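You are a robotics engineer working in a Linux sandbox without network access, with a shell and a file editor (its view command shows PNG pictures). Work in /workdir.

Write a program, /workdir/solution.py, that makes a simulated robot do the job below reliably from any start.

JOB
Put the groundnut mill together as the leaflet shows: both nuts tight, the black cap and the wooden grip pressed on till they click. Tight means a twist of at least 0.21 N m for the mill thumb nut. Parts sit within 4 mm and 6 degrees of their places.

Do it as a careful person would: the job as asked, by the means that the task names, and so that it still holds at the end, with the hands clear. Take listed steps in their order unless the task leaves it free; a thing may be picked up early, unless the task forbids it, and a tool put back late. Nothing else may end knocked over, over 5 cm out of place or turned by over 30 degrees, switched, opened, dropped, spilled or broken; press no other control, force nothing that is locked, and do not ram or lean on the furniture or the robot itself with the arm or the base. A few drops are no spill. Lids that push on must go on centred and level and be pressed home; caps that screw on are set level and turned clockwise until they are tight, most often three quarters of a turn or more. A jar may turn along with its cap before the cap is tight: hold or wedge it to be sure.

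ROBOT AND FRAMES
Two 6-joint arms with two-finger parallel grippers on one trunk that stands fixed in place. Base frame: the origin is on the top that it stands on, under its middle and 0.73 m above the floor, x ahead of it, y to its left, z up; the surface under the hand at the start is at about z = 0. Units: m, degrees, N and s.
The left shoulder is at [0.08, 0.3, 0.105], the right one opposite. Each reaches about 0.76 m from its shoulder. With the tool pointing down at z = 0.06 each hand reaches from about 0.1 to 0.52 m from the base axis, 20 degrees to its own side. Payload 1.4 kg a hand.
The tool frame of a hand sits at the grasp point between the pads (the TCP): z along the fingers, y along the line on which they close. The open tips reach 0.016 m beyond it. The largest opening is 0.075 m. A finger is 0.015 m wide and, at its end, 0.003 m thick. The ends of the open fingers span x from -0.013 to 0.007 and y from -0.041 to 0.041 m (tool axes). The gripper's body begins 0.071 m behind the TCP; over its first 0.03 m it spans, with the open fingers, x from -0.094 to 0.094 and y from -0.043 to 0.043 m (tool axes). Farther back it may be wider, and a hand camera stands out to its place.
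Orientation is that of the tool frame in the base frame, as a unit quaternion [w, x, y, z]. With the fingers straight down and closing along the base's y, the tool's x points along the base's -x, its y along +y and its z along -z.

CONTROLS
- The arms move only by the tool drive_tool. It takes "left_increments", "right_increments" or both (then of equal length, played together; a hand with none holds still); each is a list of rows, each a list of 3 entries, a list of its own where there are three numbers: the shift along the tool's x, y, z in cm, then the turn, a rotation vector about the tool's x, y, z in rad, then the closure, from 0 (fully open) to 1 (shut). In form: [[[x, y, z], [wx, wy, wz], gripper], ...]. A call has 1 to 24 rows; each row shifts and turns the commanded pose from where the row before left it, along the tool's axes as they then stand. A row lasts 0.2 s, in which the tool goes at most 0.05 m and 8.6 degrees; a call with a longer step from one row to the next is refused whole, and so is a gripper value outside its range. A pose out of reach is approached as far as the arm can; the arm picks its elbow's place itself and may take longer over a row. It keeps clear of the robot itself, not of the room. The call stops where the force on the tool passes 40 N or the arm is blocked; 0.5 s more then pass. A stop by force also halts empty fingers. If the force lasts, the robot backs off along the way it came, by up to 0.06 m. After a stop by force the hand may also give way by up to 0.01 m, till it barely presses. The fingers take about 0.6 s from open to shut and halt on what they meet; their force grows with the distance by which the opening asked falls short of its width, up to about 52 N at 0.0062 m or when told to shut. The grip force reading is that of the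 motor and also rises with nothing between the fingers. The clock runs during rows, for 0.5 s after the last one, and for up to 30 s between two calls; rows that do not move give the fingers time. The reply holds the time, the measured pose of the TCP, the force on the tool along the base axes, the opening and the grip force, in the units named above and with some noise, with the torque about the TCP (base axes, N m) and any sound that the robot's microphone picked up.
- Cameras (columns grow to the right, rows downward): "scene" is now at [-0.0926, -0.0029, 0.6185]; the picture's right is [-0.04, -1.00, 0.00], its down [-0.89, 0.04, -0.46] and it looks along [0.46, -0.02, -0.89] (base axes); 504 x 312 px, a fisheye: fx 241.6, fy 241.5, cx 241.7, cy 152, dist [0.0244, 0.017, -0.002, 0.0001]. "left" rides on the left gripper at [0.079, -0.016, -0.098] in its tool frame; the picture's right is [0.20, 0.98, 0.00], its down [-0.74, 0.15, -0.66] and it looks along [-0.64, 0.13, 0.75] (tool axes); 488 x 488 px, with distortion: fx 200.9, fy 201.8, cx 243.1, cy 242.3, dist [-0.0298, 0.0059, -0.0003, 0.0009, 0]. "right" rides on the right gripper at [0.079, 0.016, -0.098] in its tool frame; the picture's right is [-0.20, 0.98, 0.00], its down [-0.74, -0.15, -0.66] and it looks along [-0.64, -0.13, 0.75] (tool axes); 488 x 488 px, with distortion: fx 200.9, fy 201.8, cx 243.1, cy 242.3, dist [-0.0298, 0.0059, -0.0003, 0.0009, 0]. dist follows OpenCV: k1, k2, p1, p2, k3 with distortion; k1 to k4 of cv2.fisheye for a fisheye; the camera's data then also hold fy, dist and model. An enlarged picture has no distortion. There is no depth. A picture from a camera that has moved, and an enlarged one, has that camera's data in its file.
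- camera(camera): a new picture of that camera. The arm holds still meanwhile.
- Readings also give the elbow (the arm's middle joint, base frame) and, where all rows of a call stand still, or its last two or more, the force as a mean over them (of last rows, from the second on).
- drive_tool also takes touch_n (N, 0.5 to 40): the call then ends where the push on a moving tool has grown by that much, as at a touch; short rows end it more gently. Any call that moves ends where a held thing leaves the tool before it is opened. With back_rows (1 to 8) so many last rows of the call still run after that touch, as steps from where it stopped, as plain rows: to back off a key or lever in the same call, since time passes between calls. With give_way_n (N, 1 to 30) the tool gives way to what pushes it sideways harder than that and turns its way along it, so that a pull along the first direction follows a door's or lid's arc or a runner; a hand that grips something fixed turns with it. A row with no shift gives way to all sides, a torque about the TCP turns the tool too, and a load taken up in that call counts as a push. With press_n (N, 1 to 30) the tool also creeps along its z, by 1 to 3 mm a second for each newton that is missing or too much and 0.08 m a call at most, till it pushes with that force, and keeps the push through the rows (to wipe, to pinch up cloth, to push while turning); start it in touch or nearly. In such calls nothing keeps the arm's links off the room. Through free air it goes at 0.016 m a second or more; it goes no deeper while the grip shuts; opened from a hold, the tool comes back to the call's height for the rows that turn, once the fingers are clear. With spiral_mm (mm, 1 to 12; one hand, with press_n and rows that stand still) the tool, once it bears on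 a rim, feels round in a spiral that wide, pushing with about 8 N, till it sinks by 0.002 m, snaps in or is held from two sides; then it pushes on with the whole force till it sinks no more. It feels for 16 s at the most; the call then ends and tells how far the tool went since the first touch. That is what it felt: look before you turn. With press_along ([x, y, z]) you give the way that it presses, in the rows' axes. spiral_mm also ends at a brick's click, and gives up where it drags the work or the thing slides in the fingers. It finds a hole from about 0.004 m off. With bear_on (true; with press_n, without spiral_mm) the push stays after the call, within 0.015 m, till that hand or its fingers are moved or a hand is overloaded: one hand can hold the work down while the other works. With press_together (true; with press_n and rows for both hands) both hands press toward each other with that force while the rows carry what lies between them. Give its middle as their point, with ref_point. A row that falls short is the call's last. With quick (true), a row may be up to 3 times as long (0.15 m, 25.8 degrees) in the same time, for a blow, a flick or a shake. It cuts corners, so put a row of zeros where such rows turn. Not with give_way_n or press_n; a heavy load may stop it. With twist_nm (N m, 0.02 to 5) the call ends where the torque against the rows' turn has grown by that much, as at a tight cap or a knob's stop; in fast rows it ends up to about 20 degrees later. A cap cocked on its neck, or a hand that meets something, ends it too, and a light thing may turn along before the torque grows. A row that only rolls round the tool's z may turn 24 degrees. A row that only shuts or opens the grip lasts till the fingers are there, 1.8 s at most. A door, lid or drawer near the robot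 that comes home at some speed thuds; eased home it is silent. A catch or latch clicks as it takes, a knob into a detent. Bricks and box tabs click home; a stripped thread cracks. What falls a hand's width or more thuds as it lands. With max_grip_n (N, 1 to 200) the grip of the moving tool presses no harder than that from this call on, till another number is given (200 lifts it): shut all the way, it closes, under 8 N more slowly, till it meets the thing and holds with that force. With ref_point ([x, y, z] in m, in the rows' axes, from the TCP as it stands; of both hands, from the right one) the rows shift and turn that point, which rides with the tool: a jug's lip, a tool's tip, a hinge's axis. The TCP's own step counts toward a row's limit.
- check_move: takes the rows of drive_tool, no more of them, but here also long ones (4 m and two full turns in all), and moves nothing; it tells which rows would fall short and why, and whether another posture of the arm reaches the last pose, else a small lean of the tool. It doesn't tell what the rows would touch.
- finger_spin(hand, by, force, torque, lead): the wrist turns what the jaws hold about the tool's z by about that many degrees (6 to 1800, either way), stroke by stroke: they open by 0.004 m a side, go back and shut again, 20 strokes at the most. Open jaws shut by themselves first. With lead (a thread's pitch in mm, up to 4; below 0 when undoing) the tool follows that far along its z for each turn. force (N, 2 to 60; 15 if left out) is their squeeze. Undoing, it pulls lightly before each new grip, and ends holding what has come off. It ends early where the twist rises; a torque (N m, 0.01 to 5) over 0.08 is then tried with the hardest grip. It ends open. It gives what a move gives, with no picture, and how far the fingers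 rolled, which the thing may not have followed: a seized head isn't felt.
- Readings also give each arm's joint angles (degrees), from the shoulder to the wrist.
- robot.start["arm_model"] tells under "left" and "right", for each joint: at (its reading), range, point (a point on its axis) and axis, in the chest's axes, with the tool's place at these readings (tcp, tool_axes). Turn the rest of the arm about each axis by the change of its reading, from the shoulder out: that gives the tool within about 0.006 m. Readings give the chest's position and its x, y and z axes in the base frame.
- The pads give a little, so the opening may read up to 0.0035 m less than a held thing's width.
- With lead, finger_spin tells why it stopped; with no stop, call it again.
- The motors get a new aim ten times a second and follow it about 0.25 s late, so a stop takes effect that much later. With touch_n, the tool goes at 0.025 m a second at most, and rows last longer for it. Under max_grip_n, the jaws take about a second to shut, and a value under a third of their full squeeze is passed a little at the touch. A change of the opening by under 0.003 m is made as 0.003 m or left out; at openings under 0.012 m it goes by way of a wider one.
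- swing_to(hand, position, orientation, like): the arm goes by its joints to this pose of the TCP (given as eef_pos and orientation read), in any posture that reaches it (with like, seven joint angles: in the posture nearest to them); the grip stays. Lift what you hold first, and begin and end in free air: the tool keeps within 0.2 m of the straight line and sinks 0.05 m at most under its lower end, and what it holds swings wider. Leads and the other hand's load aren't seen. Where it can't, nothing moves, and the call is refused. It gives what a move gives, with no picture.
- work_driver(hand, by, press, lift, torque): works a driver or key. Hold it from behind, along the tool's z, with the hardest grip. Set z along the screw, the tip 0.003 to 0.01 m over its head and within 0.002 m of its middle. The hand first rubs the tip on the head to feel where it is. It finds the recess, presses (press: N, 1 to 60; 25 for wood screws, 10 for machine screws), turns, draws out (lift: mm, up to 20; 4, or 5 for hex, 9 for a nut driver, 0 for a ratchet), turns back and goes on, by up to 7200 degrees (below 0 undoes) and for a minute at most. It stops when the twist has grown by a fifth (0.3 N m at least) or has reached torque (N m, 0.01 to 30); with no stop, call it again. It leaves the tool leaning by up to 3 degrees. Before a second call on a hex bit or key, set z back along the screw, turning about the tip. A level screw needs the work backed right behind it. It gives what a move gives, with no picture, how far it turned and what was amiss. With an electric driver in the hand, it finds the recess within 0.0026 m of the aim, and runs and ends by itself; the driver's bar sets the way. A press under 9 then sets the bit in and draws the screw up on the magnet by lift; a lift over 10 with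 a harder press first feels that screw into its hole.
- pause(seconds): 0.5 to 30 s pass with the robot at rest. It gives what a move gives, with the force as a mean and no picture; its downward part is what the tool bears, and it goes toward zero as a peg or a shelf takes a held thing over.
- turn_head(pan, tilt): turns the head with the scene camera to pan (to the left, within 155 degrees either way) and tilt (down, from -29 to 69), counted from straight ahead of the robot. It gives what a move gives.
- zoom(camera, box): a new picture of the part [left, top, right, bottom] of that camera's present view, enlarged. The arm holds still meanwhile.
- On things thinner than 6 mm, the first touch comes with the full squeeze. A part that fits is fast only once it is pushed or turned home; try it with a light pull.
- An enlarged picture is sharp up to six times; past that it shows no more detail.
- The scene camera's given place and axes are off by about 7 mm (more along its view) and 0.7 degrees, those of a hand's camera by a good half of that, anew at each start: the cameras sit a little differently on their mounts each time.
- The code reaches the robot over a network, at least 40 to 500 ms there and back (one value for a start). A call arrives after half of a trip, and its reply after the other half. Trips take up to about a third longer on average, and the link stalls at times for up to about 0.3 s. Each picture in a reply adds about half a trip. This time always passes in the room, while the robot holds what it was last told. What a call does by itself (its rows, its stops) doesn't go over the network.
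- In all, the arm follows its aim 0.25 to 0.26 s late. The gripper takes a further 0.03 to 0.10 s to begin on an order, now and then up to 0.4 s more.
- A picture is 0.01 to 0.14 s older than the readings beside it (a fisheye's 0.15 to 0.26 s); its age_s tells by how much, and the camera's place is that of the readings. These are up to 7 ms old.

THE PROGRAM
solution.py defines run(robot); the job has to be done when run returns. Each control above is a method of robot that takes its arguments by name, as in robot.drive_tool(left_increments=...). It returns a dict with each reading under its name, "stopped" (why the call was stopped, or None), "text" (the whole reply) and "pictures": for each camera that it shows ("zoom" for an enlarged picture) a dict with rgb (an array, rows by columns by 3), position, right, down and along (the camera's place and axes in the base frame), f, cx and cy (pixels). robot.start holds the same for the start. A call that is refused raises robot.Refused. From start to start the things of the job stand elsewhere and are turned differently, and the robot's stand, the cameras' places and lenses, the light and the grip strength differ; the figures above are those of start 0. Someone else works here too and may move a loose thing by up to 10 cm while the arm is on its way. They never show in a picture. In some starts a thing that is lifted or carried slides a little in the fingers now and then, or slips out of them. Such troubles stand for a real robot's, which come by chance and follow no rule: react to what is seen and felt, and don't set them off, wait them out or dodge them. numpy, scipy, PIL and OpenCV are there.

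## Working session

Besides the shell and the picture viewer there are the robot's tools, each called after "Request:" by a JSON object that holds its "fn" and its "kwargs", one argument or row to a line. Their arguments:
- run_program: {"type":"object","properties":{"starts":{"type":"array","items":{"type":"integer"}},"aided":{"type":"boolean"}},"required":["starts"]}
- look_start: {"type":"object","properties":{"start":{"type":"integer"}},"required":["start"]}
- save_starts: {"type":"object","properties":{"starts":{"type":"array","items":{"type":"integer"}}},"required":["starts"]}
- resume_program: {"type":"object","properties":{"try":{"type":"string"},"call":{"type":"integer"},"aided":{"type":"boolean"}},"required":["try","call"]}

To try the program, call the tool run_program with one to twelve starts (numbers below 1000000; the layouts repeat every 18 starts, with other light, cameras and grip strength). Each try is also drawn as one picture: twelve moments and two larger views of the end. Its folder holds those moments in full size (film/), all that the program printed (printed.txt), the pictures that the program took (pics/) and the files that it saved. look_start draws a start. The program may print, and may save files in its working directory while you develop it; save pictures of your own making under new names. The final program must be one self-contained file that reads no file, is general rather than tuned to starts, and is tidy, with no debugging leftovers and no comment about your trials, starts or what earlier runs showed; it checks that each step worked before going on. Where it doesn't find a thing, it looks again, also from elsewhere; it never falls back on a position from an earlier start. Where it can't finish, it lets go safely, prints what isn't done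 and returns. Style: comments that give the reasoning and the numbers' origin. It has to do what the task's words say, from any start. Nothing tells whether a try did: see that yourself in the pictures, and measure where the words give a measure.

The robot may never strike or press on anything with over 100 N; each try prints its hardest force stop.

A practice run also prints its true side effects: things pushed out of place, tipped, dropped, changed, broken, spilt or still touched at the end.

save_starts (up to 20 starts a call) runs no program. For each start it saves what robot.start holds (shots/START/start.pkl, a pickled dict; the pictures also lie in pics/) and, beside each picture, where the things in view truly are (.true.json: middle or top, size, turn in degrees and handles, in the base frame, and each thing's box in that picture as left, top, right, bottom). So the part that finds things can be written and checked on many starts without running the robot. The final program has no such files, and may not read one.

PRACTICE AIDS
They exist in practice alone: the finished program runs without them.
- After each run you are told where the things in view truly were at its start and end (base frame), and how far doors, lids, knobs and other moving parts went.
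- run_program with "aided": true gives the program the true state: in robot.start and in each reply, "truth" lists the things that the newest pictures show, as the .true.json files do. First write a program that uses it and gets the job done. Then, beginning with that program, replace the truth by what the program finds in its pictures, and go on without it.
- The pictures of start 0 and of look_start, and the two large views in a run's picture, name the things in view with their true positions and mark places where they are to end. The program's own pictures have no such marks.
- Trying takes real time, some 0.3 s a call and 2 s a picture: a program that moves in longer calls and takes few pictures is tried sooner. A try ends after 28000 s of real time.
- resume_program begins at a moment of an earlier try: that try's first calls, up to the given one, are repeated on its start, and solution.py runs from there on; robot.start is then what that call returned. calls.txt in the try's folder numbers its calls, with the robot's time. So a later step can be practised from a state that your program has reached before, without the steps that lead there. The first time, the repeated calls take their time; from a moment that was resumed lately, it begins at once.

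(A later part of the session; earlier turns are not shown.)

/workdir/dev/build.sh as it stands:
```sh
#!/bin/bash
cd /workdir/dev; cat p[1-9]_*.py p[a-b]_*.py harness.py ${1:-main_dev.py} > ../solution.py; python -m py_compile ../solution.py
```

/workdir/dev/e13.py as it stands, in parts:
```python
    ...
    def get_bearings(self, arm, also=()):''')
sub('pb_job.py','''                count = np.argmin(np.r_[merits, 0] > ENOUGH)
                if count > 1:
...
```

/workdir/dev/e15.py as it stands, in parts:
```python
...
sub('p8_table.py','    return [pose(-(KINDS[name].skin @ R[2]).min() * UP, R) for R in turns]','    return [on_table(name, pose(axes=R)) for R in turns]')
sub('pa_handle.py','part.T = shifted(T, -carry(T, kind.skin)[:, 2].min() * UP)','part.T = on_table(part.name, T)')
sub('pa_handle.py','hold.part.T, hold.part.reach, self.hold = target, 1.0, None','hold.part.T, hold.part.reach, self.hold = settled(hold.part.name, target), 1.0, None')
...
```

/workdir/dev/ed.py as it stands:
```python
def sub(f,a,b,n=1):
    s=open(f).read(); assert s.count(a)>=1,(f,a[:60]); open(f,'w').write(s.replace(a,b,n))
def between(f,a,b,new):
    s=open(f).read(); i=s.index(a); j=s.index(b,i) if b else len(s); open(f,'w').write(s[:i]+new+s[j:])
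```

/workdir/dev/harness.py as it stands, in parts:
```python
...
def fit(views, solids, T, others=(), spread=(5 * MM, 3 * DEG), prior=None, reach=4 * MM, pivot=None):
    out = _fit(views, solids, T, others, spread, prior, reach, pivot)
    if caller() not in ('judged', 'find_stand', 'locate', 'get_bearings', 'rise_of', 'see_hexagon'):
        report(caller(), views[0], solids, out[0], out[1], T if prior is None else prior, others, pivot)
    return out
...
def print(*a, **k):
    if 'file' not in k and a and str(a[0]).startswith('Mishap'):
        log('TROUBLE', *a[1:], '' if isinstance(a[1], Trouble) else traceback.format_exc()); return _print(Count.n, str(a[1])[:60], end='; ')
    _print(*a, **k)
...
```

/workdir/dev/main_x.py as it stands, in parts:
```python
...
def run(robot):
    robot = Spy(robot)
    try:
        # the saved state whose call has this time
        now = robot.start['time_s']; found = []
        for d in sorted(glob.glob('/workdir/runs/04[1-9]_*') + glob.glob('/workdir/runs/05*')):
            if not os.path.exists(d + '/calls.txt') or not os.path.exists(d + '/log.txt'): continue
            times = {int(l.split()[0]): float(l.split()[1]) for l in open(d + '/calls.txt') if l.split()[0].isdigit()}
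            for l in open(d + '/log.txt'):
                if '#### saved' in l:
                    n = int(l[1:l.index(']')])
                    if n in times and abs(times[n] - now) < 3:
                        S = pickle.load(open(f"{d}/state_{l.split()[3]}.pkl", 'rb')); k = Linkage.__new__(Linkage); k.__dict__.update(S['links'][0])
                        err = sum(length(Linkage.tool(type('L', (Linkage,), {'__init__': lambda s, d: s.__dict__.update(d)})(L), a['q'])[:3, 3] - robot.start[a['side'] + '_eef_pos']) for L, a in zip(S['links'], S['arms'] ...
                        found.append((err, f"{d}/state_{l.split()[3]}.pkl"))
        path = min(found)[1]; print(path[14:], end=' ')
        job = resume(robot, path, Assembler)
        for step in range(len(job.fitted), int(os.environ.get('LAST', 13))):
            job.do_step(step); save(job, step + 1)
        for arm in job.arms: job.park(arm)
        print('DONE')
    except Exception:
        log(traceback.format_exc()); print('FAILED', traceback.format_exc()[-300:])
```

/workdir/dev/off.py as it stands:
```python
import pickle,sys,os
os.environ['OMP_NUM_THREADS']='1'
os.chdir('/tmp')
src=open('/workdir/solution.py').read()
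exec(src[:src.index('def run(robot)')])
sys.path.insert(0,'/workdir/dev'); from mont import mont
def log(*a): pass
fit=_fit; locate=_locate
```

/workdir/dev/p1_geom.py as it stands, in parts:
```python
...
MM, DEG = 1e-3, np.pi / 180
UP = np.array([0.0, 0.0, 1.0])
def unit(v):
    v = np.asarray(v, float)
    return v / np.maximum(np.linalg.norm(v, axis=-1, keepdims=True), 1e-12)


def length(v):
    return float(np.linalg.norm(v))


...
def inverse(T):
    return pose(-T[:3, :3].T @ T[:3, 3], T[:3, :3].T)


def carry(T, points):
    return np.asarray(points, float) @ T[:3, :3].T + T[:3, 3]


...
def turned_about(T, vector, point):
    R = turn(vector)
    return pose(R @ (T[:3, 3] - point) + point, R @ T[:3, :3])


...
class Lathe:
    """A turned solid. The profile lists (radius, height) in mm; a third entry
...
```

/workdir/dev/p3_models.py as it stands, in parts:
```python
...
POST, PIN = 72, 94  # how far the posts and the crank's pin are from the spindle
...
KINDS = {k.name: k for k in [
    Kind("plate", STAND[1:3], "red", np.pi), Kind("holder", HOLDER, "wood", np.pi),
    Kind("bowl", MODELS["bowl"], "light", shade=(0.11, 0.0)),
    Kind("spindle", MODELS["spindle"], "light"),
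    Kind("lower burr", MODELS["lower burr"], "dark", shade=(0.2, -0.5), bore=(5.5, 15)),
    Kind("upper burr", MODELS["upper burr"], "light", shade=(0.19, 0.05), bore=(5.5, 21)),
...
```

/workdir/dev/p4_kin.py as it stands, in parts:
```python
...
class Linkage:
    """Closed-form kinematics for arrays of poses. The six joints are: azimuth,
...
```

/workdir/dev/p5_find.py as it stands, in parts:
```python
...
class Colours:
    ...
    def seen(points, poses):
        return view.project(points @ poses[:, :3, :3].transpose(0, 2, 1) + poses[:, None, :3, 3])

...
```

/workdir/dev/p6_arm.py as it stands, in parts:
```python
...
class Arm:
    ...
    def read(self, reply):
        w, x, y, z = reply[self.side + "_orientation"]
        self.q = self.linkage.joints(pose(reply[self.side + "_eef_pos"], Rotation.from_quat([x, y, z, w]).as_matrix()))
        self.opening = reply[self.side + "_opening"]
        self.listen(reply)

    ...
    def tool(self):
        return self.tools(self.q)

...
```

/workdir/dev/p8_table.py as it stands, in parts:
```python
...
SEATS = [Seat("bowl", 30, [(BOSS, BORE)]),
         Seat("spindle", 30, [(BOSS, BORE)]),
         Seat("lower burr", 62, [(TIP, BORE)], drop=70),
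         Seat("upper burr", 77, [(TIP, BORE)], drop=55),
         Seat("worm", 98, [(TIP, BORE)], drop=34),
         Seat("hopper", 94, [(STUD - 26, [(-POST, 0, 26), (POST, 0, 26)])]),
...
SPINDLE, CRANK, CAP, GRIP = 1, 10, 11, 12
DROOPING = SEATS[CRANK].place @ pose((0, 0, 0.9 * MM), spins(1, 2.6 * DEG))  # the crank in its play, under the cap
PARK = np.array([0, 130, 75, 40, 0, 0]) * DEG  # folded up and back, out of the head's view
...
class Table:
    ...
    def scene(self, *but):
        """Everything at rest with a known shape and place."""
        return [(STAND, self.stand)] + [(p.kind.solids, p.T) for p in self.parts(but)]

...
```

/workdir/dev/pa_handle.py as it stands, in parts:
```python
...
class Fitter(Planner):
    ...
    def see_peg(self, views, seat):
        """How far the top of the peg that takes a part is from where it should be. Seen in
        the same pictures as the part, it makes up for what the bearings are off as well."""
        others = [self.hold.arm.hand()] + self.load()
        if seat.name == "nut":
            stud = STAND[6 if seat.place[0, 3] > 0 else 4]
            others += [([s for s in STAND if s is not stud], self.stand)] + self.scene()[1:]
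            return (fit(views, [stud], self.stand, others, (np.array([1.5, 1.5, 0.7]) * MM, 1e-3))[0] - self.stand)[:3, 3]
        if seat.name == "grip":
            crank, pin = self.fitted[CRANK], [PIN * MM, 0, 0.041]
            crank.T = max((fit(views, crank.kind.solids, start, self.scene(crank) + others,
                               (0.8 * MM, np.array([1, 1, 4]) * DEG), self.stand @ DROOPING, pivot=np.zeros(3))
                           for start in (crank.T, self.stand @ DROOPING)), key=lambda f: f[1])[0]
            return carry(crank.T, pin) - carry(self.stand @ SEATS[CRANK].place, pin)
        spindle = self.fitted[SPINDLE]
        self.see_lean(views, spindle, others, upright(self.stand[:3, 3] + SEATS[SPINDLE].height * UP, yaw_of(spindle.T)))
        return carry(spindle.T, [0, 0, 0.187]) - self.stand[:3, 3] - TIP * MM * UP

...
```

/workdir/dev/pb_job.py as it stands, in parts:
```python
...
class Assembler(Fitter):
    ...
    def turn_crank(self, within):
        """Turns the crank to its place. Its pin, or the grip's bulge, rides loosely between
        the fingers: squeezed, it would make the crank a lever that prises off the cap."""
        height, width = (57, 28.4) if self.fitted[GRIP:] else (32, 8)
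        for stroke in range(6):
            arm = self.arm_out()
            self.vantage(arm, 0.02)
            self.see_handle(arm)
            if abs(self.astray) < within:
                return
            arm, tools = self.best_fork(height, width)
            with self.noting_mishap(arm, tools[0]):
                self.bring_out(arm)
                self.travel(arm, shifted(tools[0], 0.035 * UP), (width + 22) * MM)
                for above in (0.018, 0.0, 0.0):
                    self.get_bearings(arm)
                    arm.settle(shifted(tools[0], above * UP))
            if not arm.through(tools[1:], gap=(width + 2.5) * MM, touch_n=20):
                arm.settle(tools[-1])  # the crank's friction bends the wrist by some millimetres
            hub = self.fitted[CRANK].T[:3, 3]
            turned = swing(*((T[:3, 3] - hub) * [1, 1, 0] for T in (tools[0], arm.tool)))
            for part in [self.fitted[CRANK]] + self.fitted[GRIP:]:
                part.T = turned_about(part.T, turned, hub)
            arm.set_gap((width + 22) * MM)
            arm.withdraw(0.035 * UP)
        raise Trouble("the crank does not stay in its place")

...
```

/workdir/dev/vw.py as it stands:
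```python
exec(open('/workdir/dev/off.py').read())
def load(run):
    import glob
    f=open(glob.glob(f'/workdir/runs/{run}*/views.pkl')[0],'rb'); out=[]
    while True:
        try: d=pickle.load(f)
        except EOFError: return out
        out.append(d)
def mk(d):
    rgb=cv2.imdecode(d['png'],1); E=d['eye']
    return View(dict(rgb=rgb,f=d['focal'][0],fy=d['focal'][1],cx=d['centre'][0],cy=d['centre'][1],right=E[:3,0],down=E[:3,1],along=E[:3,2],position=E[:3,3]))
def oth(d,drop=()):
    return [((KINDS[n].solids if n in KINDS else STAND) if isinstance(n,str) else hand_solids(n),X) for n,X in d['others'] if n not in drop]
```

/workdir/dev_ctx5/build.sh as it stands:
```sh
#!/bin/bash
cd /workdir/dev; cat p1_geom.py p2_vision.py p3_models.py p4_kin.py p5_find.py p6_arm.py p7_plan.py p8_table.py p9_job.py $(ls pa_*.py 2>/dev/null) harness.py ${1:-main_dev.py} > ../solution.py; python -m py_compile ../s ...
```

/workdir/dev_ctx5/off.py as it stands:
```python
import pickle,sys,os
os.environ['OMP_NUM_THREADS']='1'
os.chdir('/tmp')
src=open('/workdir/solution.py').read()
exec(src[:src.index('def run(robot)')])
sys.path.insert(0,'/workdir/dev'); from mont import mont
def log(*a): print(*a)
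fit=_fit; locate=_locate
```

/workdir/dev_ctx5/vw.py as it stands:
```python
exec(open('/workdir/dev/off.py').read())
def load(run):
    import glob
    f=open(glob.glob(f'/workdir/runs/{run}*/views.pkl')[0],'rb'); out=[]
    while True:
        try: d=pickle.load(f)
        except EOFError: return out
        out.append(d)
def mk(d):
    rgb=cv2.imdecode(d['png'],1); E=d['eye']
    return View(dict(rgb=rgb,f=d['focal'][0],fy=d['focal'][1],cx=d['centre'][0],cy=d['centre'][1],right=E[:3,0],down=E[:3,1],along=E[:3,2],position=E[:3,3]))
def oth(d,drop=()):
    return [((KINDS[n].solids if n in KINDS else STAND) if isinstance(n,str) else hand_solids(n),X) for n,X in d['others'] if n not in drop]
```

```bash
cd /workdir/dev; cat > t89.py <<'E'
exec(open('vw.py').read())
import glob
out=[]
for r in sorted(glob.glob('/workdir/runs/03[89]_*')+glob.glob('/workdir/runs/04[0-2]_*')):
    r=r.split('/')[-1]
    try: D=load(r)
    except Exception as e: continue
    last=None; seen=set(); k=0
    for d in D:
        if d['who']=='see_handle' and d['sup']>0.4 and not seen and (last is None or last['n']!=d['n'] or d['sup']>last['sup']): last=d
        if d['who']=='see_peg' and d['name']=='crank' and d['n'] not in seen and k<2:
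            seen.add(d['n']); k+=1
            tr={t['name']:t for t in d['truth']}
            if 'mill crank' not in tr or 'crank grip' not in tr or last is None: continue
            best=max([x for x in D if x['n']==d['n'] and x['who']=='see_peg'],key=lambda x:x['sup'])
            out.append((r,best,last['T'],tr['mill crank'],tr['crank grip']))
pickle.dump(out,open('/tmp/pegs.pkl','wb'))
print(len(out))
E
python t89.py; cat > t90.py <<'E'
exec(open('vw.py').read())
out=pickle.load(open('/tmp/pegs.pkl','rb'))
pin=[PIN*MM,0,0.041]
R=[]
for r,d,Th,tc,tg in out:
    y=tc['yaw']*DEG
    tp=np.array(tc['centre'][:2])+0.048*np.array([np.cos(y),np.sin(y)])
    rel=np.array(tg['centre'][:2])-tp
    G=[X for n,X in d['others'] if n=='grip'][0]; g=carry(G,KINDS['grip'].middle)[:2]
    v=mk(d); o=oth(d)
    los=unit((carry(d['T'],pin)-v.eye[:3,3])*[1,1,0])[:2]; M=np.array([los,[-los[1],los[0]]])
    C=fit([v],KINDS['crank'].solids,Th,o,(2*MM,np.array([1,1,0.5])*DEG),Th,pivot=np.zeros(3))[0]
    C2=fit([v],KINDS['crank'].solids,Th,o,(0.8*MM,np.array([1,1,0.7])*DEG),Th,pivot=np.zeros(3))[0]
    e=[M@(g-carry(T,pin)[:2]-rel)*1000 for T in (d['T'],Th,C,C2)]
    R.append(np.ravel(e))
    H=[X for n,X in d['others'] if not isinstance(n,str)][0]
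    print(r,d['n'],'cam z%4.0f'%((v.eye[2,3]-G[2,3])*1000),'los%5.0f'%(np.arctan2(los[1],los[0])/DEG),'tilt%4.0f'%(np.arccos(-H[2,2])/DEG),np.round(np.ravel(e),1))
print(np.sqrt((np.array(R)**2).mean(0)), np.abs(R).max(0))
E
python t90.py
```

```text
36
038_start18 657 cam z 144 los   -1 tilt  57 [-0.7 -0.7 -0.7 -2.  -1.7 -0.6 -1.  -1.1]
038_start18 662 cam z 144 los   -5 tilt  57 [-0.2 -0.2  0.1 -1.9 -1.  -0.3 -0.3 -1.3]
038_start19 655 cam z -57 los    0 tilt  90 [-2.7  0.1 -2.1  0.2 -2.8  0.1 -2.7  0.1]
038_start19 659 cam z -55 los    2 tilt  89 [-2.3  0.6 -1.6  0.7 -2.4  0.6 -2.3  0.6]
038_start24 663 cam z 132 los    6 tilt  66 [-1.2 -0.7 -0.6 -1.1 -0.7 -1.2 -0.7 -1.3]
038_start24 668 cam z 131 los    7 tilt  66 [-1.6 -0.8 -1.1 -1.1 -1.  -1.1 -1.1 -1.2]
038_start27 701 cam z -42 los   -9 tilt  82 [-4.5  0.5 -3.1  0.2 -3.3  0.3 -3.3  0.3]
038_start27 706 cam z -40 los   -9 tilt  82 [-4.2  0.4 -3.  -0.2 -2.9  0.3 -2.9  0.2]
038_start29 732 cam z  12 los  -17 tilt  57 [-5.6  0.3 -4.8 -0.2 -4.   0.  -4.  -0. ]
038_start29 736 cam z  10 los  -18 tilt  58 [-5.5  0.6 -5.5  0.1 -3.6  0.3 -3.7  0.2]
038_start30 979 cam z 121 los  109 tilt  75 [-1.  -0.1 -1.2 -0.2 -1.2 -0.1 -1.2 -0.1]
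038_start30 983 cam z 122 los  110 tilt  74 [-1.8 -0.1 -1.8 -0.3 -2.1 -0.2 -2.  -0.2]
038_start31 673 cam z -77 los  -11 tilt  97 [-5.5 -0.9 -1.6 -0.5 -2.5 -0.8 -2.8 -0.8]
038_start31 677 cam z -78 los   -9 tilt  97 [-4.8 -0.5 -1.4 -0.2 -2.1 -0.3 -2.5 -0.3]
040_start29 697 cam z  73 los   21 tilt  32 [-1.4  0.2 -1.7 -0.1 -3.3 -0.1 -2.6 -0. ]
040_start29 702 cam z  72 los   22 tilt  32 [-0.7  0.4 -1.   0.2 -2.9  0.2 -2.   0.3]
041_start21 704 cam z -80 los   50 tilt 106 [-1.3  0.4 -1.3 -0.  -2.3  0.1 -2.1  0. ]
041_start21 708 cam z -77 los   51 tilt 104 [-0.3 -0.4 -0.2 -1.1 -1.3 -0.6 -1.2 -0.6]
041_start26 831 cam z 132 los   -6 tilt  65 [-2.   0.2 -1.8  0.1 -1.6 -0.1 -1.7 -0.1]
041_start26 836 cam z 132 los   -4 tilt  64 [-1.9  0.5 -1.9  0.2 -1.4  0.2 -1.6  0.1]
041_start28 716 cam z -81 los    6 tilt  98 [-2.1  0.3  0.2  0.2 -0.3  0.2 -0.9  0.2]
041_start28 722 cam z -85 los    7 tilt 100 [-1.  -0.3  1.2 -0.6  0.8 -0.3 -0.1 -0.4]
041_start34 944 cam z -61 los  -24 tilt  89 [2.9 0.8 3.1 0.9 3.7 0.9 3.5 0.9]
041_start34 948 cam z -69 los  -18 tilt  93 [-5.4 -0.6 -1.9  0.4 -2.3 -0.3 -2.7 -0.3]
041_start36 723 cam z 142 los   -8 tilt  57 [-0.5  0.5  1.2  0.   0.2 -0.1  0.  -0.1]
041_start36 728 cam z 144 los   -9 tilt  55 [-1.3  2.   2.8  0.5  0.6 -0.2  0.6 -0. ]
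041_start43 751 cam z -43 los   21 tilt  81 [-0.6  1.4 -2.6  0.8 -2.7  0.5 -2.8  0.5]
041_start43 756 cam z -38 los   22 tilt  79 [-1.7  1.6 -4.1  0.9 -3.1  0.8 -3.9  0.7]
041_start47 788 cam z -83 los   14 tilt 108 [-3.9  2.  -3.4  1.7 -4.3  1.9 -4.4  1.8]
041_start47 791 cam z -83 los   17 tilt 108 [-2.3  1.2 -2.   0.6 -2.2  1.  -2.8  1. ]
041_start48 756 cam z  12 los   41 tilt  59 [-2.3 -0.9 -3.7 -0.9 -3.3 -0.9 -3.5 -0.9]
041_start48 762 cam z  16 los   42 tilt  57 [-2.4 -0.2 -3.8 -0.2 -3.9 -0.4 -3.8 -0.4]
041_start50 766 cam z  13 los   17 tilt  57 [-0.4 -0.7  0.3 -0.6 -1.5 -0.7 -1.2 -0.6]
041_start50 772 cam z  14 los   16 tilt  56 [ 0.7 -1.4  1.  -1.4 -0.6 -1.5 -0.1 -1.4]
042_start53 771 cam z -28 los  -29 tilt  75 [-8.1  0.3 -6.3  0.2 -4.2  0.1 -6.1  0.2]
042_start53 777 cam z -24 los  -30 tilt  73 [-8.   0.6 -4.7  0.7 -2.7  0.7 -3.4  0.6]
[3.32 0.82 2.67 0.79 2.51 0.65 2.66 0.7 ] [8.11 2.04 6.26 1.96 4.28 1.86 6.15 1.84]
```

```bash
cd /workdir/dev; cat > t91.py <<'E'
exec(open('vw.py').read())
S=pickle.load(open('/workdir/runs/041_start53/state_5.pkl','rb'))
for L,a in zip(S['links'],S['arms']):
    k=Linkage.__new__(Linkage); k.__dict__.update(L)
    for q in (PARK,):
        T=k.tool(q); E=T@a['mount']
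        print(a['side'],T[:3,3],T[:3,2],'cam',E[:3,3],E[:3,2])
        for p in ([0.405,0.07,0.22],[0.354,0.02,0.22],[0.405,0.27,0.22],[0.405,-0.08,0.22]):
            c=carry(inverse(E),p); print('  ',p,length(c),np.arctan2(c[:2],c[2])/DEG)
print(k.low/DEG,k.high/DEG)
E
python t91.py; grep -n "grip" p3_models.py p7_plan.py; sed -n 1,200p p1_geom.py | grep -n "def " | head -50; grep -n "def fit" -A48 p2_vision.py
```

```text
left [0.3  0.3  0.53] [0.97 0.   0.26] cam [0.22 0.28 0.43] [0.56 0.13 0.82]
   [0.405, 0.07, 0.22] 0.35037167394018465 [-122.33 -108.52]
   [0.354, 0.02, 0.22] 0.3615416105085102 [-122.84 -117.18]
   [0.405, 0.27, 0.22] 0.27840564443500426 [ 152.03 -105.28]
   [0.405, -0.08, 0.22] 0.4573819685825294 [-111.47 -110.48]
right [ 0.3  -0.3   0.53] [0.97 0.   0.26] cam [ 0.23 -0.28  0.43] [ 0.56 -0.13  0.82]
   [0.405, 0.07, 0.22] 0.44685537411688253 [ 111.66 -110.36]
   [0.354, 0.02, 0.22] 0.38888332263339576 [ 119.22 -117.61]
   [0.405, 0.27, 0.22] 0.616854468743142 [ 106.35 -112.58]
   [0.405, -0.08, 0.22] 0.341405100582439 [ 123.27 -108.33]
[-148.    -27.96  -11.7   -74.27  -88.   -118.  ] [173.   178.04 161.3  101.73  88.   118.  ]
p3_models.py:38:    "grip": [Lathe([(0, 0), (11, 0, 0), (11.8, 1), (11.8, 28, 0), (14.2, 42, 0), (12, 54.3, 0), (8, 56, 0),
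p3_models.py:93:    Kind("grip", MODELS["grip"], "wood")]}
p7_plan.py:224:    if name == "grip":  # the less the hand is tilted at the pin, the more of the mill its camera sees
19:def unit(v):
24:def length(v):
28:def wrap(angle, period=2 * np.pi):
32:def turn(vector):
36:def turn_of(matrix):
40:def pose(place=(0, 0, 0), axes=None):
48:def upright(place, yaw=0.0):
52:def inverse(T):
56:def carry(T, points):
60:def shifted(T, by):
64:def turned_about(T, vector, point):
69:def yaw_of(T):
73:def angle_between(a, b):
77:def swing(a, b):
82:def around(points, margin):
87:def blend(A, B, share):
96:def line_points(a, b, step):
106:    def __init__(self, profile, at=(0, 0), colour=None, outline=True):
113:    def hull(self):
118:    def skin(self, step):
127:    def edges(self, eye, spacing):
148:    def hit(self, origin, rays):
176:    def __init__(self, bottom, top, colour=None, posts=True):
186:    def hull(self):
189:    def skin(self, step):
198:    def edges(self, eye, spacing):
96:def fit(views, solids, T, others=(), spread=(5 * MM, 3 * DEG), prior=None, reach=4 * MM, pivot=None):
97-    """Moves the model from T until its edges lie on the pictures' edges.
98-
99-    Each edge point is drawn to the picture's edges within a window that
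100-    narrows from `reach` to about a pixel. `spread` is how far the model may
101-    plausibly be from `prior`: shift and turn, each one number or one for each
102-    axis of the frame, about `pivot` (else the model's middle). Returns the pose, the share of the edges that the
103-    pictures bear out, and the covariance (shift, turn) about the model's middle."""
104-    prior = T if prior is None else prior
105-    hull = hull_of(solids)
106-    middle = (hull.min(0) + hull.max(0)) / 2 if pivot is None else pivot
107-    stiffness = np.diag(1 / np.r_[np.ones(3) * spread[0], np.ones(3) * spread[1]] ** 2)
108-    support, H = 0.0, stiffness
109-    for stage in range(7):
110-        gathered = []
111-        centre = carry(T, middle)
112-        for view in views:
113-            points, along = visible_edges(view, solids, T, others)
114-            if len(points) < 5:
115-                continue
116-            pixels, tangent, normal = edge_normals(view, points, along)
117-            scale = view.focal[0] / length(points.mean(0) - view.eye[:3, 3])
118-            window = max(reach * scale * 0.55 ** stage if stage < 5 else 0, 1.2)
119-            strength, offset = edge_profiles(view, pixels, tangent, normal, int(min(2 * window + 2, 60)))
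120-            slope = np.stack([np.sum((view.project(points + 1e-4 * e) - pixels) * normal, 1) / 1e-4
121-                              for e in np.eye(3)], 1)
122-            gathered.append((np.hstack([slope, np.cross(points - centre, slope)]), strength, offset, window))
123-        if not gathered:
124-            return T, 0.0, np.linalg.inv(stiffness)
125-        away = np.r_[centre - carry(prior, middle), turn_of(T @ inverse(prior))]
126-        step = np.zeros(6)
127-        for _ in range(5):
128-            H, g, borne = stiffness.copy(), -stiffness @ (away + step), []
129-            for J, strength, offset, window in gathered:
130-                miss = offset - (J @ step)[:, None]
131-                pull = strength * np.exp(-0.5 * (miss / window) ** 2)
132-                total = pull.sum(1) + 0.15  # the 0.15 stands for "no edge here"
133-                # Neighbouring points err alike, so each counts as 2 px off at best.
134-                weight = pull.sum(1) / total / (4 + window ** 2)
135-                H += J.T @ (J * weight[:, None])
136-                g += J.T @ ((pull * miss).sum(1) / total / (4 + window ** 2))
137-                borne.append(pull.max(1))
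138-            step += np.linalg.solve(H, g)
139-        support = float(np.concatenate(borne).mean())
140-        T = shifted(turned_about(T, step[3:], centre), step[:3])
141-    return T, support, np.linalg.inv(H)
142-
143-
144-def edge_strengths(view, solids, T, others):
```

```bash
cd /workdir/dev; sed -n 30,42p p3_models.py; sed -n 215,243p p7_plan.py; cat > t92.py <<'E'
exec(open('vw.py').read())
out=pickle.load(open('/tmp/pegs.pkl','rb'))
pin=[PIN*MM,0,0.041]
def model(dr): return [Lathe([(0, 0), (11+dr, 0, 0), (11.8+dr, 1), (11.8+dr, 28, 0), (14.2+dr, 42, 0), (12+dr, 54.3, 0), (8, 56, 0),(0,56)])]
R=[]
for r,d,Th,tc,tg in out:
    y=tc['yaw']*DEG
    tp=np.array(tc['centre'][:2])+0.048*np.array([np.cos(y),np.sin(y)])
    rel=np.array(tg['centre'][:2])-tp
    G=[X for n,X in d['others'] if n=='grip'][0]
    v=mk(d); o=oth(d); og=oth(d,('grip',))+[(KINDS['crank'].solids,d['T'])]
    los=unit((carry(d['T'],pin)-v.eye[:3,3])*[1,1,0])[:2]; M=np.array([los,[-los[1],los[0]]])
    C=fit([v],KINDS['crank'].solids,Th,o,(2*MM,np.array([1,1,0.5])*DEG),Th,pivot=np.zeros(3))[0]
    e=[(M@(carry(G,KINDS['grip'].middle)[:2]-carry(C,pin)[:2]-rel))[0]*1000]; s=[]
    for dr in (-0.2,0,0.2,0.4):
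        X,sup,_=fit([v],model(dr),G,og,(5*MM,2*DEG),G,2.5*MM)
        e.append((M@(carry(X,KINDS['grip'].middle)[:2]-carry(C,pin)[:2]-rel))[0]*1000); s.append(sup)
    R.append(e+s)
    print(r,d['n'],np.round(e,1),np.round(s,2))
R=np.array(R); print(R.mean(0),R.std(0))
E
python t92.py | tail -38; grep -h -A12 "TAKE grip" ../runs/041*/log.txt | grep -c drive;  for d in ../runs/041*; do awk '/TAKE grip/{p=1} p&&/drive/&&/ g 5/{for(i=1;i<=NF;i++) if($i=="o") printf "%s ",$(i+1); exit}' $d/log.txt; done; echo; for d in ../runs/041*; do awk '/TAKE collar/{p=1} p&&/drive/&&/ g 5/{for(i=1;i<=NF;i++) if($i=="o") printf "%s ",$(i+1); exit}' $d/log.txt; done; grep -n '"collar"' p3_models.py | head -2
```

```text
    "nut": [Lathe([(5.3, 0), (8.7, 0), (8.7, 6, 0), (14.7, 6), (14.7, 18.2, 0), (14, 19), (4, 19), (4, 1.3),
                   (5.3, 0, 0)], colour="gold")],
    "collar": [Lathe([(6.8, 0), (11, 0), (11, 30), (6.8, 30), (5.4, 28.6), (5.4, 1.4), (6.8, 0, 0)], colour="light")],
    "crank": [Lathe([(12.3, 0), (12.3, 14.3), (4.6, 14.3), (4.6, 0, 0)], colour="red"),
              box(11, 83, -6.8, 6.8, 0.7, 10.6, "red"),
              Lathe([(0, 0), (12, 0), (12, 14.5), (0, 14.5)], (PIN, 0), "red"),
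              Lathe([(4, 14.5), (4, 38.3, 0), (2.3, 41), (0, 41)], (PIN, 0))],
    "cap": [Lathe([(0, 0), (11, 0), (11, 16), (6.5, 19.7, 0), (0, 20)], colour="dark")],
    "grip": [Lathe([(0, 0), (11, 0, 0), (11.8, 1), (11.8, 28, 0), (14.2, 42, 0), (12, 54.3, 0), (8, 56, 0),
                    (0, 56)], colour="wood")],
}
for end in (-1, 1):
    MODELS["hopper"] += [Lathe([(5.2, 26), (11, 26), (11, 52), (5.2, 52), (5.2, 26.1, 0)], (end * POST, 0), "red"),
    if name == "bridge":
        # Across the middle ring the fingers can turn 24 degrees before they meet the bar.
        # Held by its far half, its near end would hide everything from the camera.
        return ([Grasp((-28, 0, 8), 0, t, 13.6, cost=0.15) for t in tilts]
                + [Grasp((0, 0, 8), h, t, 24, cost=0.01 * (24 - abs(h)))
                   for h in (-24, -16, 16, 24) for t in (*tilts, 48, 54, 59)])
    if name == "crank":
        return [Grasp((x, 0, 7), h, t, 13.6).askew((0, 0, a))
                for x in (30, 55) for h in (0, 180) for t in (*tilts, 48, 54) for a in (0, -14, 14, -28, 28)]
    if name == "grip":  # the less the hand is tilted at the pin, the more of the mill its camera sees
        return [Grasp((0, 0, 20), 0, s * t, 23.6, depth=9 + abs(t - 90) / 20, best=58).askew((a, 0, 0))
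                for s in (-1, 1) for t in range(50, 131, 8) for a in (0, -18, 18, -32, 32)]
    height, width = {"worm": (22, 24.2), "nut": (13, 29.2), "collar": (19, 22), "cap": (11, 22)}[name]
    upturned = 10.5 if name == "nut" else height
    return ([Grasp((0, 0, height), 0, t, width) for t in tilts]
            + [Grasp((0, 0, height), 0, t, width, depth=10) for t in steep if abs(t) < 130]
            + [Grasp((0, 0, upturned), 0, t, width, depth=12) for t in steep if abs(t) > 130])


def alike(kind, T):
    """The poses in which a part at T looks the same."""
    period = kind.period or 10 * DEG
    return np.array([T @ upright((0, 0, 0), a) for a in np.arange(0, 2 * np.pi - 1e-6, period)])


def lifted(poses, heights):
    out = np.repeat(poses[..., None, :, :], len(heights), -3)
    out[..., 2, 3] += heights
    return out
038_start18 657 [-1.7 -2.4 -1.7 -1.1 -0.4] [0.78 0.77 0.8  0.79]
038_start18 662 [-1.  -1.7 -1.1 -0.4  0.2] [0.81 0.81 0.83 0.83]
038_start19 655 [-2.8 -2.7 -1.7 -0.8  0.1] [0.79 0.76 0.75 0.72]
038_start19 659 [-2.4 -2.3 -1.3 -0.4  0.6] [0.81 0.82 0.8  0.76]
038_start24 663 [-0.7 -1.7 -0.8  0.1  0.9] [0.85 0.86 0.85 0.84]
038_start24 668 [-1.  -2.  -1.1 -0.2  0.6] [0.79 0.8  0.8  0.79]
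038_start27 701 [-3.3 -3.2 -1.9 -0.7  0.3] [0.72 0.77 0.77 0.73]
038_start27 706 [-2.9 -2.8 -1.7 -0.4  0.6] [0.74 0.75 0.76 0.72]
038_start29 732 [-4.  -2.3 -1.8 -1.9 -1.5] [0.69 0.67 0.63 0.62]
038_start29 736 [-3.6 -2.6 -2.4 -2.  -1.6] [0.67 0.68 0.63 0.63]
038_start30 979 [-1.2 -2.3 -1.2 -0.1  1. ] [0.87 0.87 0.86 0.87]
038_start30 983 [-2.1 -3.1 -2.1 -1.1 -0. ] [0.87 0.87 0.87 0.86]
038_start31 673 [-2.5 -1.7 -0.6  0.7  1.6] [0.78 0.77 0.78 0.78]
038_start31 677 [-2.1 -1.3 -0.2  1.   2. ] [0.84 0.84 0.84 0.84]
040_start29 697 [-3.3 -3.5 -2.8 -2.3 -1.7] [0.66 0.66 0.63 0.61]
040_start29 702 [-2.9 -3.1 -2.5 -2.  -1.7] [0.73 0.7  0.67 0.6 ]
041_start21 704 [-2.3 -1.7 -0.9  0.   0.9] [0.74 0.75 0.73 0.72]
041_start21 708 [-1.3 -1.  -0.1  0.8  1.7] [0.8  0.8  0.79 0.75]
041_start26 831 [-1.6 -2.5 -1.7 -0.8  0. ] [0.77 0.77 0.8  0.79]
041_start26 836 [-1.4 -2.3 -1.5 -0.6  0.2] [0.75 0.75 0.78 0.77]
041_start28 716 [-0.3 -0.1  0.8  1.6  2.5] [0.83 0.83 0.82 0.79]
041_start28 722 [0.8 1.1 1.9 2.8 3.5] [0.84 0.85 0.84 0.81]
041_start34 944 [3.7 3.5 4.4 5.3 6.2] [0.76 0.76 0.76 0.73]
041_start34 948 [-2.3 -2.4 -1.4 -0.3  0.6] [0.81 0.81 0.82 0.76]
041_start36 723 [ 0.2 -0.   0.5  1.1  1.7] [0.8  0.8  0.82 0.8 ]
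041_start36 728 [0.6 0.  0.6 1.2 1.8] [0.8 0.8 0.8 0.8]
041_start43 751 [-2.7 -1.3 -0.4  0.5  1.3] [0.68 0.74 0.73 0.68]
041_start43 756 [-3.1 -1.7 -0.7  0.2  1. ] [0.69 0.74 0.73 0.7 ]
041_start47 788 [-4.3 -3.5 -2.7 -1.9 -1.2] [0.87 0.87 0.87 0.85]
041_start47 791 [-2.2 -1.9 -0.9 -0.2  0.6] [0.83 0.85 0.85 0.84]
041_start48 756 [-3.3 -2.7 -1.9 -1.3 -0.8] [0.79 0.79 0.78 0.72]
041_start48 762 [-3.9 -3.7 -3.  -2.3 -1.8] [0.85 0.84 0.78 0.73]
041_start50 766 [-1.5 -1.8 -1.4 -0.7 -0.2] [0.76 0.79 0.74 0.69]
041_start50 772 [-0.6 -0.9 -0.4  0.2 -2.3] [0.73 0.72 0.71 0.66]
042_start53 771 [-4.2 -3.8 -2.7 -1.7 -0.6] [0.7  0.73 0.71 0.66]
042_start53 777 [-2.7 -2.6 -1.2 -0.7  0.9] [0.56 0.71 0.52 0.67]
[-1.94 -1.89 -1.04 -0.24  0.48  0.77  0.78  0.77  0.75] [1.59 1.41 1.41 1.47 1.62 0.07 0.06 0.08 0.07]
49
22.6 23.0 23.8 22.6 24.1 26.1 26.0 26.4 
19.8 21.1 21.0 20.7 19.8 20.5 21.1 19.6 13.3 32:    "collar": [Lathe([(6.8, 0), (11, 0), (11, 30), (6.8, 30), (5.4, 28.6), (5.4, 1.4), (6.8, 0, 0)], colour="light")],
90:    Kind("collar", MODELS["collar"], "light", shade=(0.09, 0.2)),
```

```bash
cd /workdir/dev; cat > /tmp/e.py <<'E'
from ed import *
sub('p3_models.py','''[Lathe([(0, 0), (11, 0, 0), (11.8, 1), (11.8, 28, 0), (14.2, 42, 0), (12, 54.3, 0), (8, 56, 0),''','''[Lathe([(0, 0), (11.2, 0, 0), (12, 1), (12, 28, 0), (14.4, 42, 0), (12.2, 54.3, 0), (8, 56, 0),''')
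sub('p7_plan.py','s * t, 23.6, depth','s * t, 24, depth')
sub('pb_job.py','(57, 28.4)','(57, 28.8)')
sub('pa_handle.py','''        if seat.name == "grip":
            crank, pin = self.fitted[CRANK], [PIN * MM, 0, 0.041]
            crank.T = max((fit(views, crank.kind.solids, start, self.scene(crank) + others,
                               (0.8 * MM, np.array([1, 1, 4]) * DEG), self.stand @ DROOPING, pivot=np.zeros(3))
                           for start in (crank.T, self.stand @ DROOPING)), key=lambda f: f[1])[0]
            return carry(crank.T, pin) - carry(self.stand @ SEATS[CRANK].place, pin)
''','''        if seat.name == "grip":  # a level hand sees the crank's turn badly, so that is kept as it was seen from above
            crank, pin = self.fitted[CRANK], [PIN * MM, 0, 0.041]
            T = max((fit(views, crank.kind.solids, turned_about(crank.T, a * DEG * UP, crank.T[:3, 3]),
                         self.scene(crank) + others, (2 * MM, np.array([1, 1, 0.6]) * DEG), crank.T, pivot=np.zeros(3))
                     for a in (0, -3, 3)), key=lambda f: f[1])[0]
            return carry(T, pin) - carry(self.stand @ SEATS[CRANK].place, pin)
''')
E
python /tmp/e.py; ./build.sh main_x.py; grep "#### saved" ../runs/042_start53/log.txt ../runs/041_start50/log.txt ../runs/041_start34/log.txt | cut -d/ -f3- | tr '\n' ' ' | sed 's/log.txt://g; s/#### saved//g; s/cpu [0-9]*//g'; head -5 ../runs/042_start53/calls.txt; tail -2 ../runs/042_start53/calls.txt; tail -1 ../runs/042_start53/log.txt
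```

```text
042_start53/[581]  9  042_start53/[618]  10  042_start53/[675]  11  042_start53/[710]  12  042_start53/[985]  13  041_start50/[51]  1  041_start50/[88]  2  041_start50/[152]  3  041_start50/[187]  4  041_start50/[228]  5  041_start50/[285]  6  041_start50/[362]  7  041_start50/[465]  8  041_start50/[554]  9  041_start50/[592]  10  041_start50/[624]  11  041_start50/[659]  12  041_start34/[50]  1  041_start34/[84]  2  041_start34/[123]  3  041_start34/[166]  4  041_start34/[239]  5  041_start34/[289]  6  041_start34/[341]  7  041_start34/[527]  8  041_start34/[663]  9  041_start34/[699]  10  041_start34/[757]  11  041_start34/[891]  12  1 3.5 s drive_tool
2 7.1 s drive_tool
3 7.3 s zoom
4 10.8 s drive_tool
5 14.5 s drive_tool
985 1978.6 s zoom
986 1984.9 s drive_tool
[986] travel left q [  1. 131.  76.  39.  -1.  -0.] t 3.5Traceback (most recent call last):
  File "/tmp/e.py", line 1, in <module>
    from ed import *
ModuleNotFoundError: No module named 'ed'
```

```bash
cd /workdir/dev; PYTHONPATH=. python /tmp/e.py && ./build.sh main_x.py; grep -c "level hand sees" ../solution.py
```

```text
1
```

Request:
{"fn": "resume_program", "kwargs": {
  "try": "042_start53",
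  "call": 710,
  "aided": true
}}

```text
start 53: the program ran to its end; ended at 1612 s after 56 calls; force stops 0; side effects: none; picture: runs/043_start53/film.png
truly, at the start (base frame, m): paste bowl middle [0.494, 0.271, 0.017], turned 113.0 degrees; mill spindle middle [0.51, -0.102, 0.1], turned -76.0 degrees; lower burr middle [0.382, -0.225, 0.008], turned -170.0 degrees; upper burr middle [0.285, -0.242, 0.011], turned -104.0 degrees; feed worm middle [0.177, -0.156, 0.017], turned 44.0 degrees; mill hopper middle [0.296, 0.298, 0.026], turned -133.0 degrees; bridge bar middle [0.195, 0.018, 0.007], turned -137.0 degrees; spacer collar middle [0.301, -0.029, 0.015], turned -42.0 degrees; mill crank middle [0.535, 0.105, 0.021], turned -79.0 degrees; mill thumb nut middle [0.279, -0.101, 0.01], turned -102.0 degrees; mill thumb nut middle [0.534, -0.201, 0.01], turned -133.0 degrees; spindle cap middle [0.406, -0.115, 0.01], turned -178.0 degrees; crank grip middle [0.243, -0.155, 0.014], turned 172.0 degrees; little burner cap middle [0.475, -0.335, 0.008], turned -90.0 degrees; square pan support middle [0.32, -0.385, 0.023], turned -90.0 degrees; burner crown middle [0.475, -0.43, 0.011], turned -90.0 degrees
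truly, at the end (base frame, m): paste bowl middle [0.406, 0.071, 0.047], turned 93.0 degrees; mill spindle middle [0.405, 0.07, 0.124], turned -50.0 degrees; lower burr middle [0.406, 0.071, 0.07], turned -119.0 degrees; upper burr middle [0.406, 0.07, 0.088], turned -54.0 degrees; feed worm middle [0.406, 0.07, 0.115], turned 53.0 degrees; mill hopper middle [0.406, 0.071, 0.12], turned 90.0 degrees; bridge bar middle [0.406, 0.069, 0.153], turned -90.0 degrees; spacer collar middle [0.406, 0.07, 0.175], turned -51.0 degrees; mill crank middle [0.406, 0.322, 0.021], turned -61.0 degrees; mill thumb nut middle [0.405, 0.142, 0.169], turned -111.0 degrees; mill thumb nut middle [0.405, -0.002, 0.169], turned -169.0 degrees; spindle cap middle [0.406, 0.07, 0.216], turned -129.0 degrees; crank grip middle [0.243, -0.155, 0.014], turned 172.0 degrees; mill stand middle [0.405, 0.07, 0.089], turned -90.0 degrees; spindle holder middle [0.51, -0.102, 0.023], turned -76.0 degrees; leaflet middle [0.693, 0.049, 0.133], turned -90.0 degrees
042_start53/state_12.pkl 714 the crank does not show; 718 the crank does not show; 722 the crank does not show; 726 the crank does not show; 730 the crank does not show; 734 the crank does not show; 738 the crank does not show; 742 the crank does not show; 746 the crank does not show; 750 the crank does not show; 754 the crank does not show; 758 the crank does not show; 762 the crank does not show; 766 the crank does not show; FAILED  2533, in turn_crank
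    self.see_handle(arm)
    ~~~~~~~~~~~~~~~^^^^^
  File "solution.py", line 2707, in g
    out = f(s, *a, **k); after(s, out, *a); return out
  File "solution.py", line 2500, in see_handle
    raise Trouble("the crank does not show")
<run_path>.Trouble: the crank does not show
```

Request:
{"fn": "resume_program", "kwargs": {
  "try": "041_start50",
  "call": 659,
  "aided": true
}}

```text
start 50: the program ran to its end; ended at 1712 s after 180 calls; force stops 0; side effects: none; picture: runs/044_start50/film.png
truly, at the start (base frame, m): paste bowl middle [0.393, 0.515, 0.017], turned -100.0 degrees; mill spindle middle [0.513, 0.026, 0.1], turned -86.0 degrees; lower burr middle [0.164, 0.291, 0.008], turned 143.0 degrees; upper burr middle [0.34, -0.036, 0.011], turned 85.0 degrees; feed worm middle [0.302, 0.309, 0.017], turned 28.0 degrees; mill hopper middle [0.211, 0.494, 0.026], turned 160.0 degrees; bridge bar middle [0.258, 0.181, 0.007], turned -83.0 degrees; spacer collar middle [0.506, 0.15, 0.015], turned -162.0 degrees; mill crank middle [0.539, 0.272, 0.021], turned -98.0 degrees; mill thumb nut middle [0.398, 0.099, 0.01], turned -83.0 degrees; mill thumb nut middle [0.347, 0.038, 0.01], turned -113.0 degrees; spindle cap middle [0.322, 0.089, 0.01], turned -83.0 degrees; crank grip middle [0.607, -0.064, 0.014], turned -96.0 degrees; mill stand middle [0.405, 0.27, 0.089], turned -90.0 degrees; burner crown middle [0.475, -0.23, 0.011], turned -90.0 degrees; one-ring cooker middle [0.448, -0.42, 0.04], turned -90.0 degrees
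truly, at the end (base frame, m): paste bowl middle [0.404, 0.268, 0.047], turned -139.0 degrees; mill spindle middle [0.404, 0.269, 0.124], turned 31.0 degrees; lower burr middle [0.404, 0.27, 0.07], turned 136.0 degrees; upper burr middle [0.404, 0.269, 0.088], turned 128.0 degrees; feed worm middle [0.404, 0.27, 0.115], turned 25.0 degrees; mill hopper middle [0.404, 0.269, 0.12], turned 90.0 degrees; bridge bar middle [0.404, 0.269, 0.153], turned -90.0 degrees; spacer collar middle [0.404, 0.269, 0.175], turned 172.0 degrees; mill crank middle [0.405, 0.222, 0.209], turned -89.0 degrees; mill thumb nut middle [0.404, 0.341, 0.169], turned -91.0 degrees; mill thumb nut middle [0.404, 0.197, 0.169], turned -105.0 degrees; spindle cap middle [0.404, 0.268, 0.216], turned 24.0 degrees; crank grip middle [0.406, 0.174, 0.229], turned -117.0 degrees
041_start50/state_12.pkl DONE
```

Request:
{"fn": "resume_program", "kwargs": {
  "try": "041_start34",
  "call": 166,
  "aided": true
}}

```text
start 34: the program ran to its end; ended at 1935 s after 697 calls; force stops 0; side effects: none; picture: runs/045_start34/film.png
truly, at the start (base frame, m): paste bowl middle [0.415, 0.504, 0.017], turned -118.0 degrees; mill spindle middle [0.43, 0.064, 0.1], turned -70.0 degrees; lower burr middle [0.177, 0.112, 0.008], turned 53.0 degrees; upper burr middle [0.288, 0.095, 0.011], turned 27.0 degrees; feed worm middle [0.169, 0.279, 0.017], turned -91.0 degrees; mill hopper middle [0.206, 0.495, 0.026], turned -24.0 degrees; bridge bar middle [0.292, 0.275, 0.007], turned -81.0 degrees; spacer collar middle [0.528, 0.136, 0.015], turned -143.0 degrees; mill crank middle [0.524, 0.315, 0.021], turned -91.0 degrees; mill thumb nut middle [0.393, -0.042, 0.01],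 turned -53.0 degrees; mill thumb nut middle [0.194, 0.227, 0.01], turned 147.0 degrees; spindle cap middle [0.177, 0.006, 0.01], turned -103.0 degrees; crank grip middle [0.265, -0.005, 0.014], turned 112.0 degrees; mill stand middle [0.405, 0.27, 0.089], turned -90.0 degrees; burner crown middle [0.475, -0.23, 0.011], turned -90.0 degrees; one-ring cooker middle [0.448, -0.42, 0.04], turned -90.0 degrees
truly, at the end (base frame, m): paste bowl middle [0.405, 0.272, 0.047], turned -138.0 degrees; mill spindle middle [0.405, 0.27, 0.124], turned 30.0 degrees; lower burr middle [0.404, 0.27, 0.07], turned -168.0 degrees; upper burr middle [0.405, 0.27, 0.088], turned 66.0 degrees; feed worm middle [0.405, 0.27, 0.115], turned -97.0 degrees; mill hopper middle [0.405, 0.27, 0.12], turned -91.0 degrees; bridge bar middle [0.405, 0.27, 0.153], turned -90.0 degrees; spacer collar middle [0.405, 0.27, 0.175], turned -170.0 degrees; mill crank middle [0.405, 0.223, 0.209], turned -90.0 degrees; mill thumb nut middle [0.405, 0.342, 0.169], turned -28.0 degrees; mill thumb nut middle [0.405, 0.198, 0.169], turned 129.0 degrees; spindle cap middle [0.405, 0.269, 0.216], turned 4.0 degrees; crank grip middle [0.405, 0.176, 0.229], turned 157.0 degrees
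041_start34/state_4.pkl 277 no arm can bring the bridge from where it lies; DONE
```

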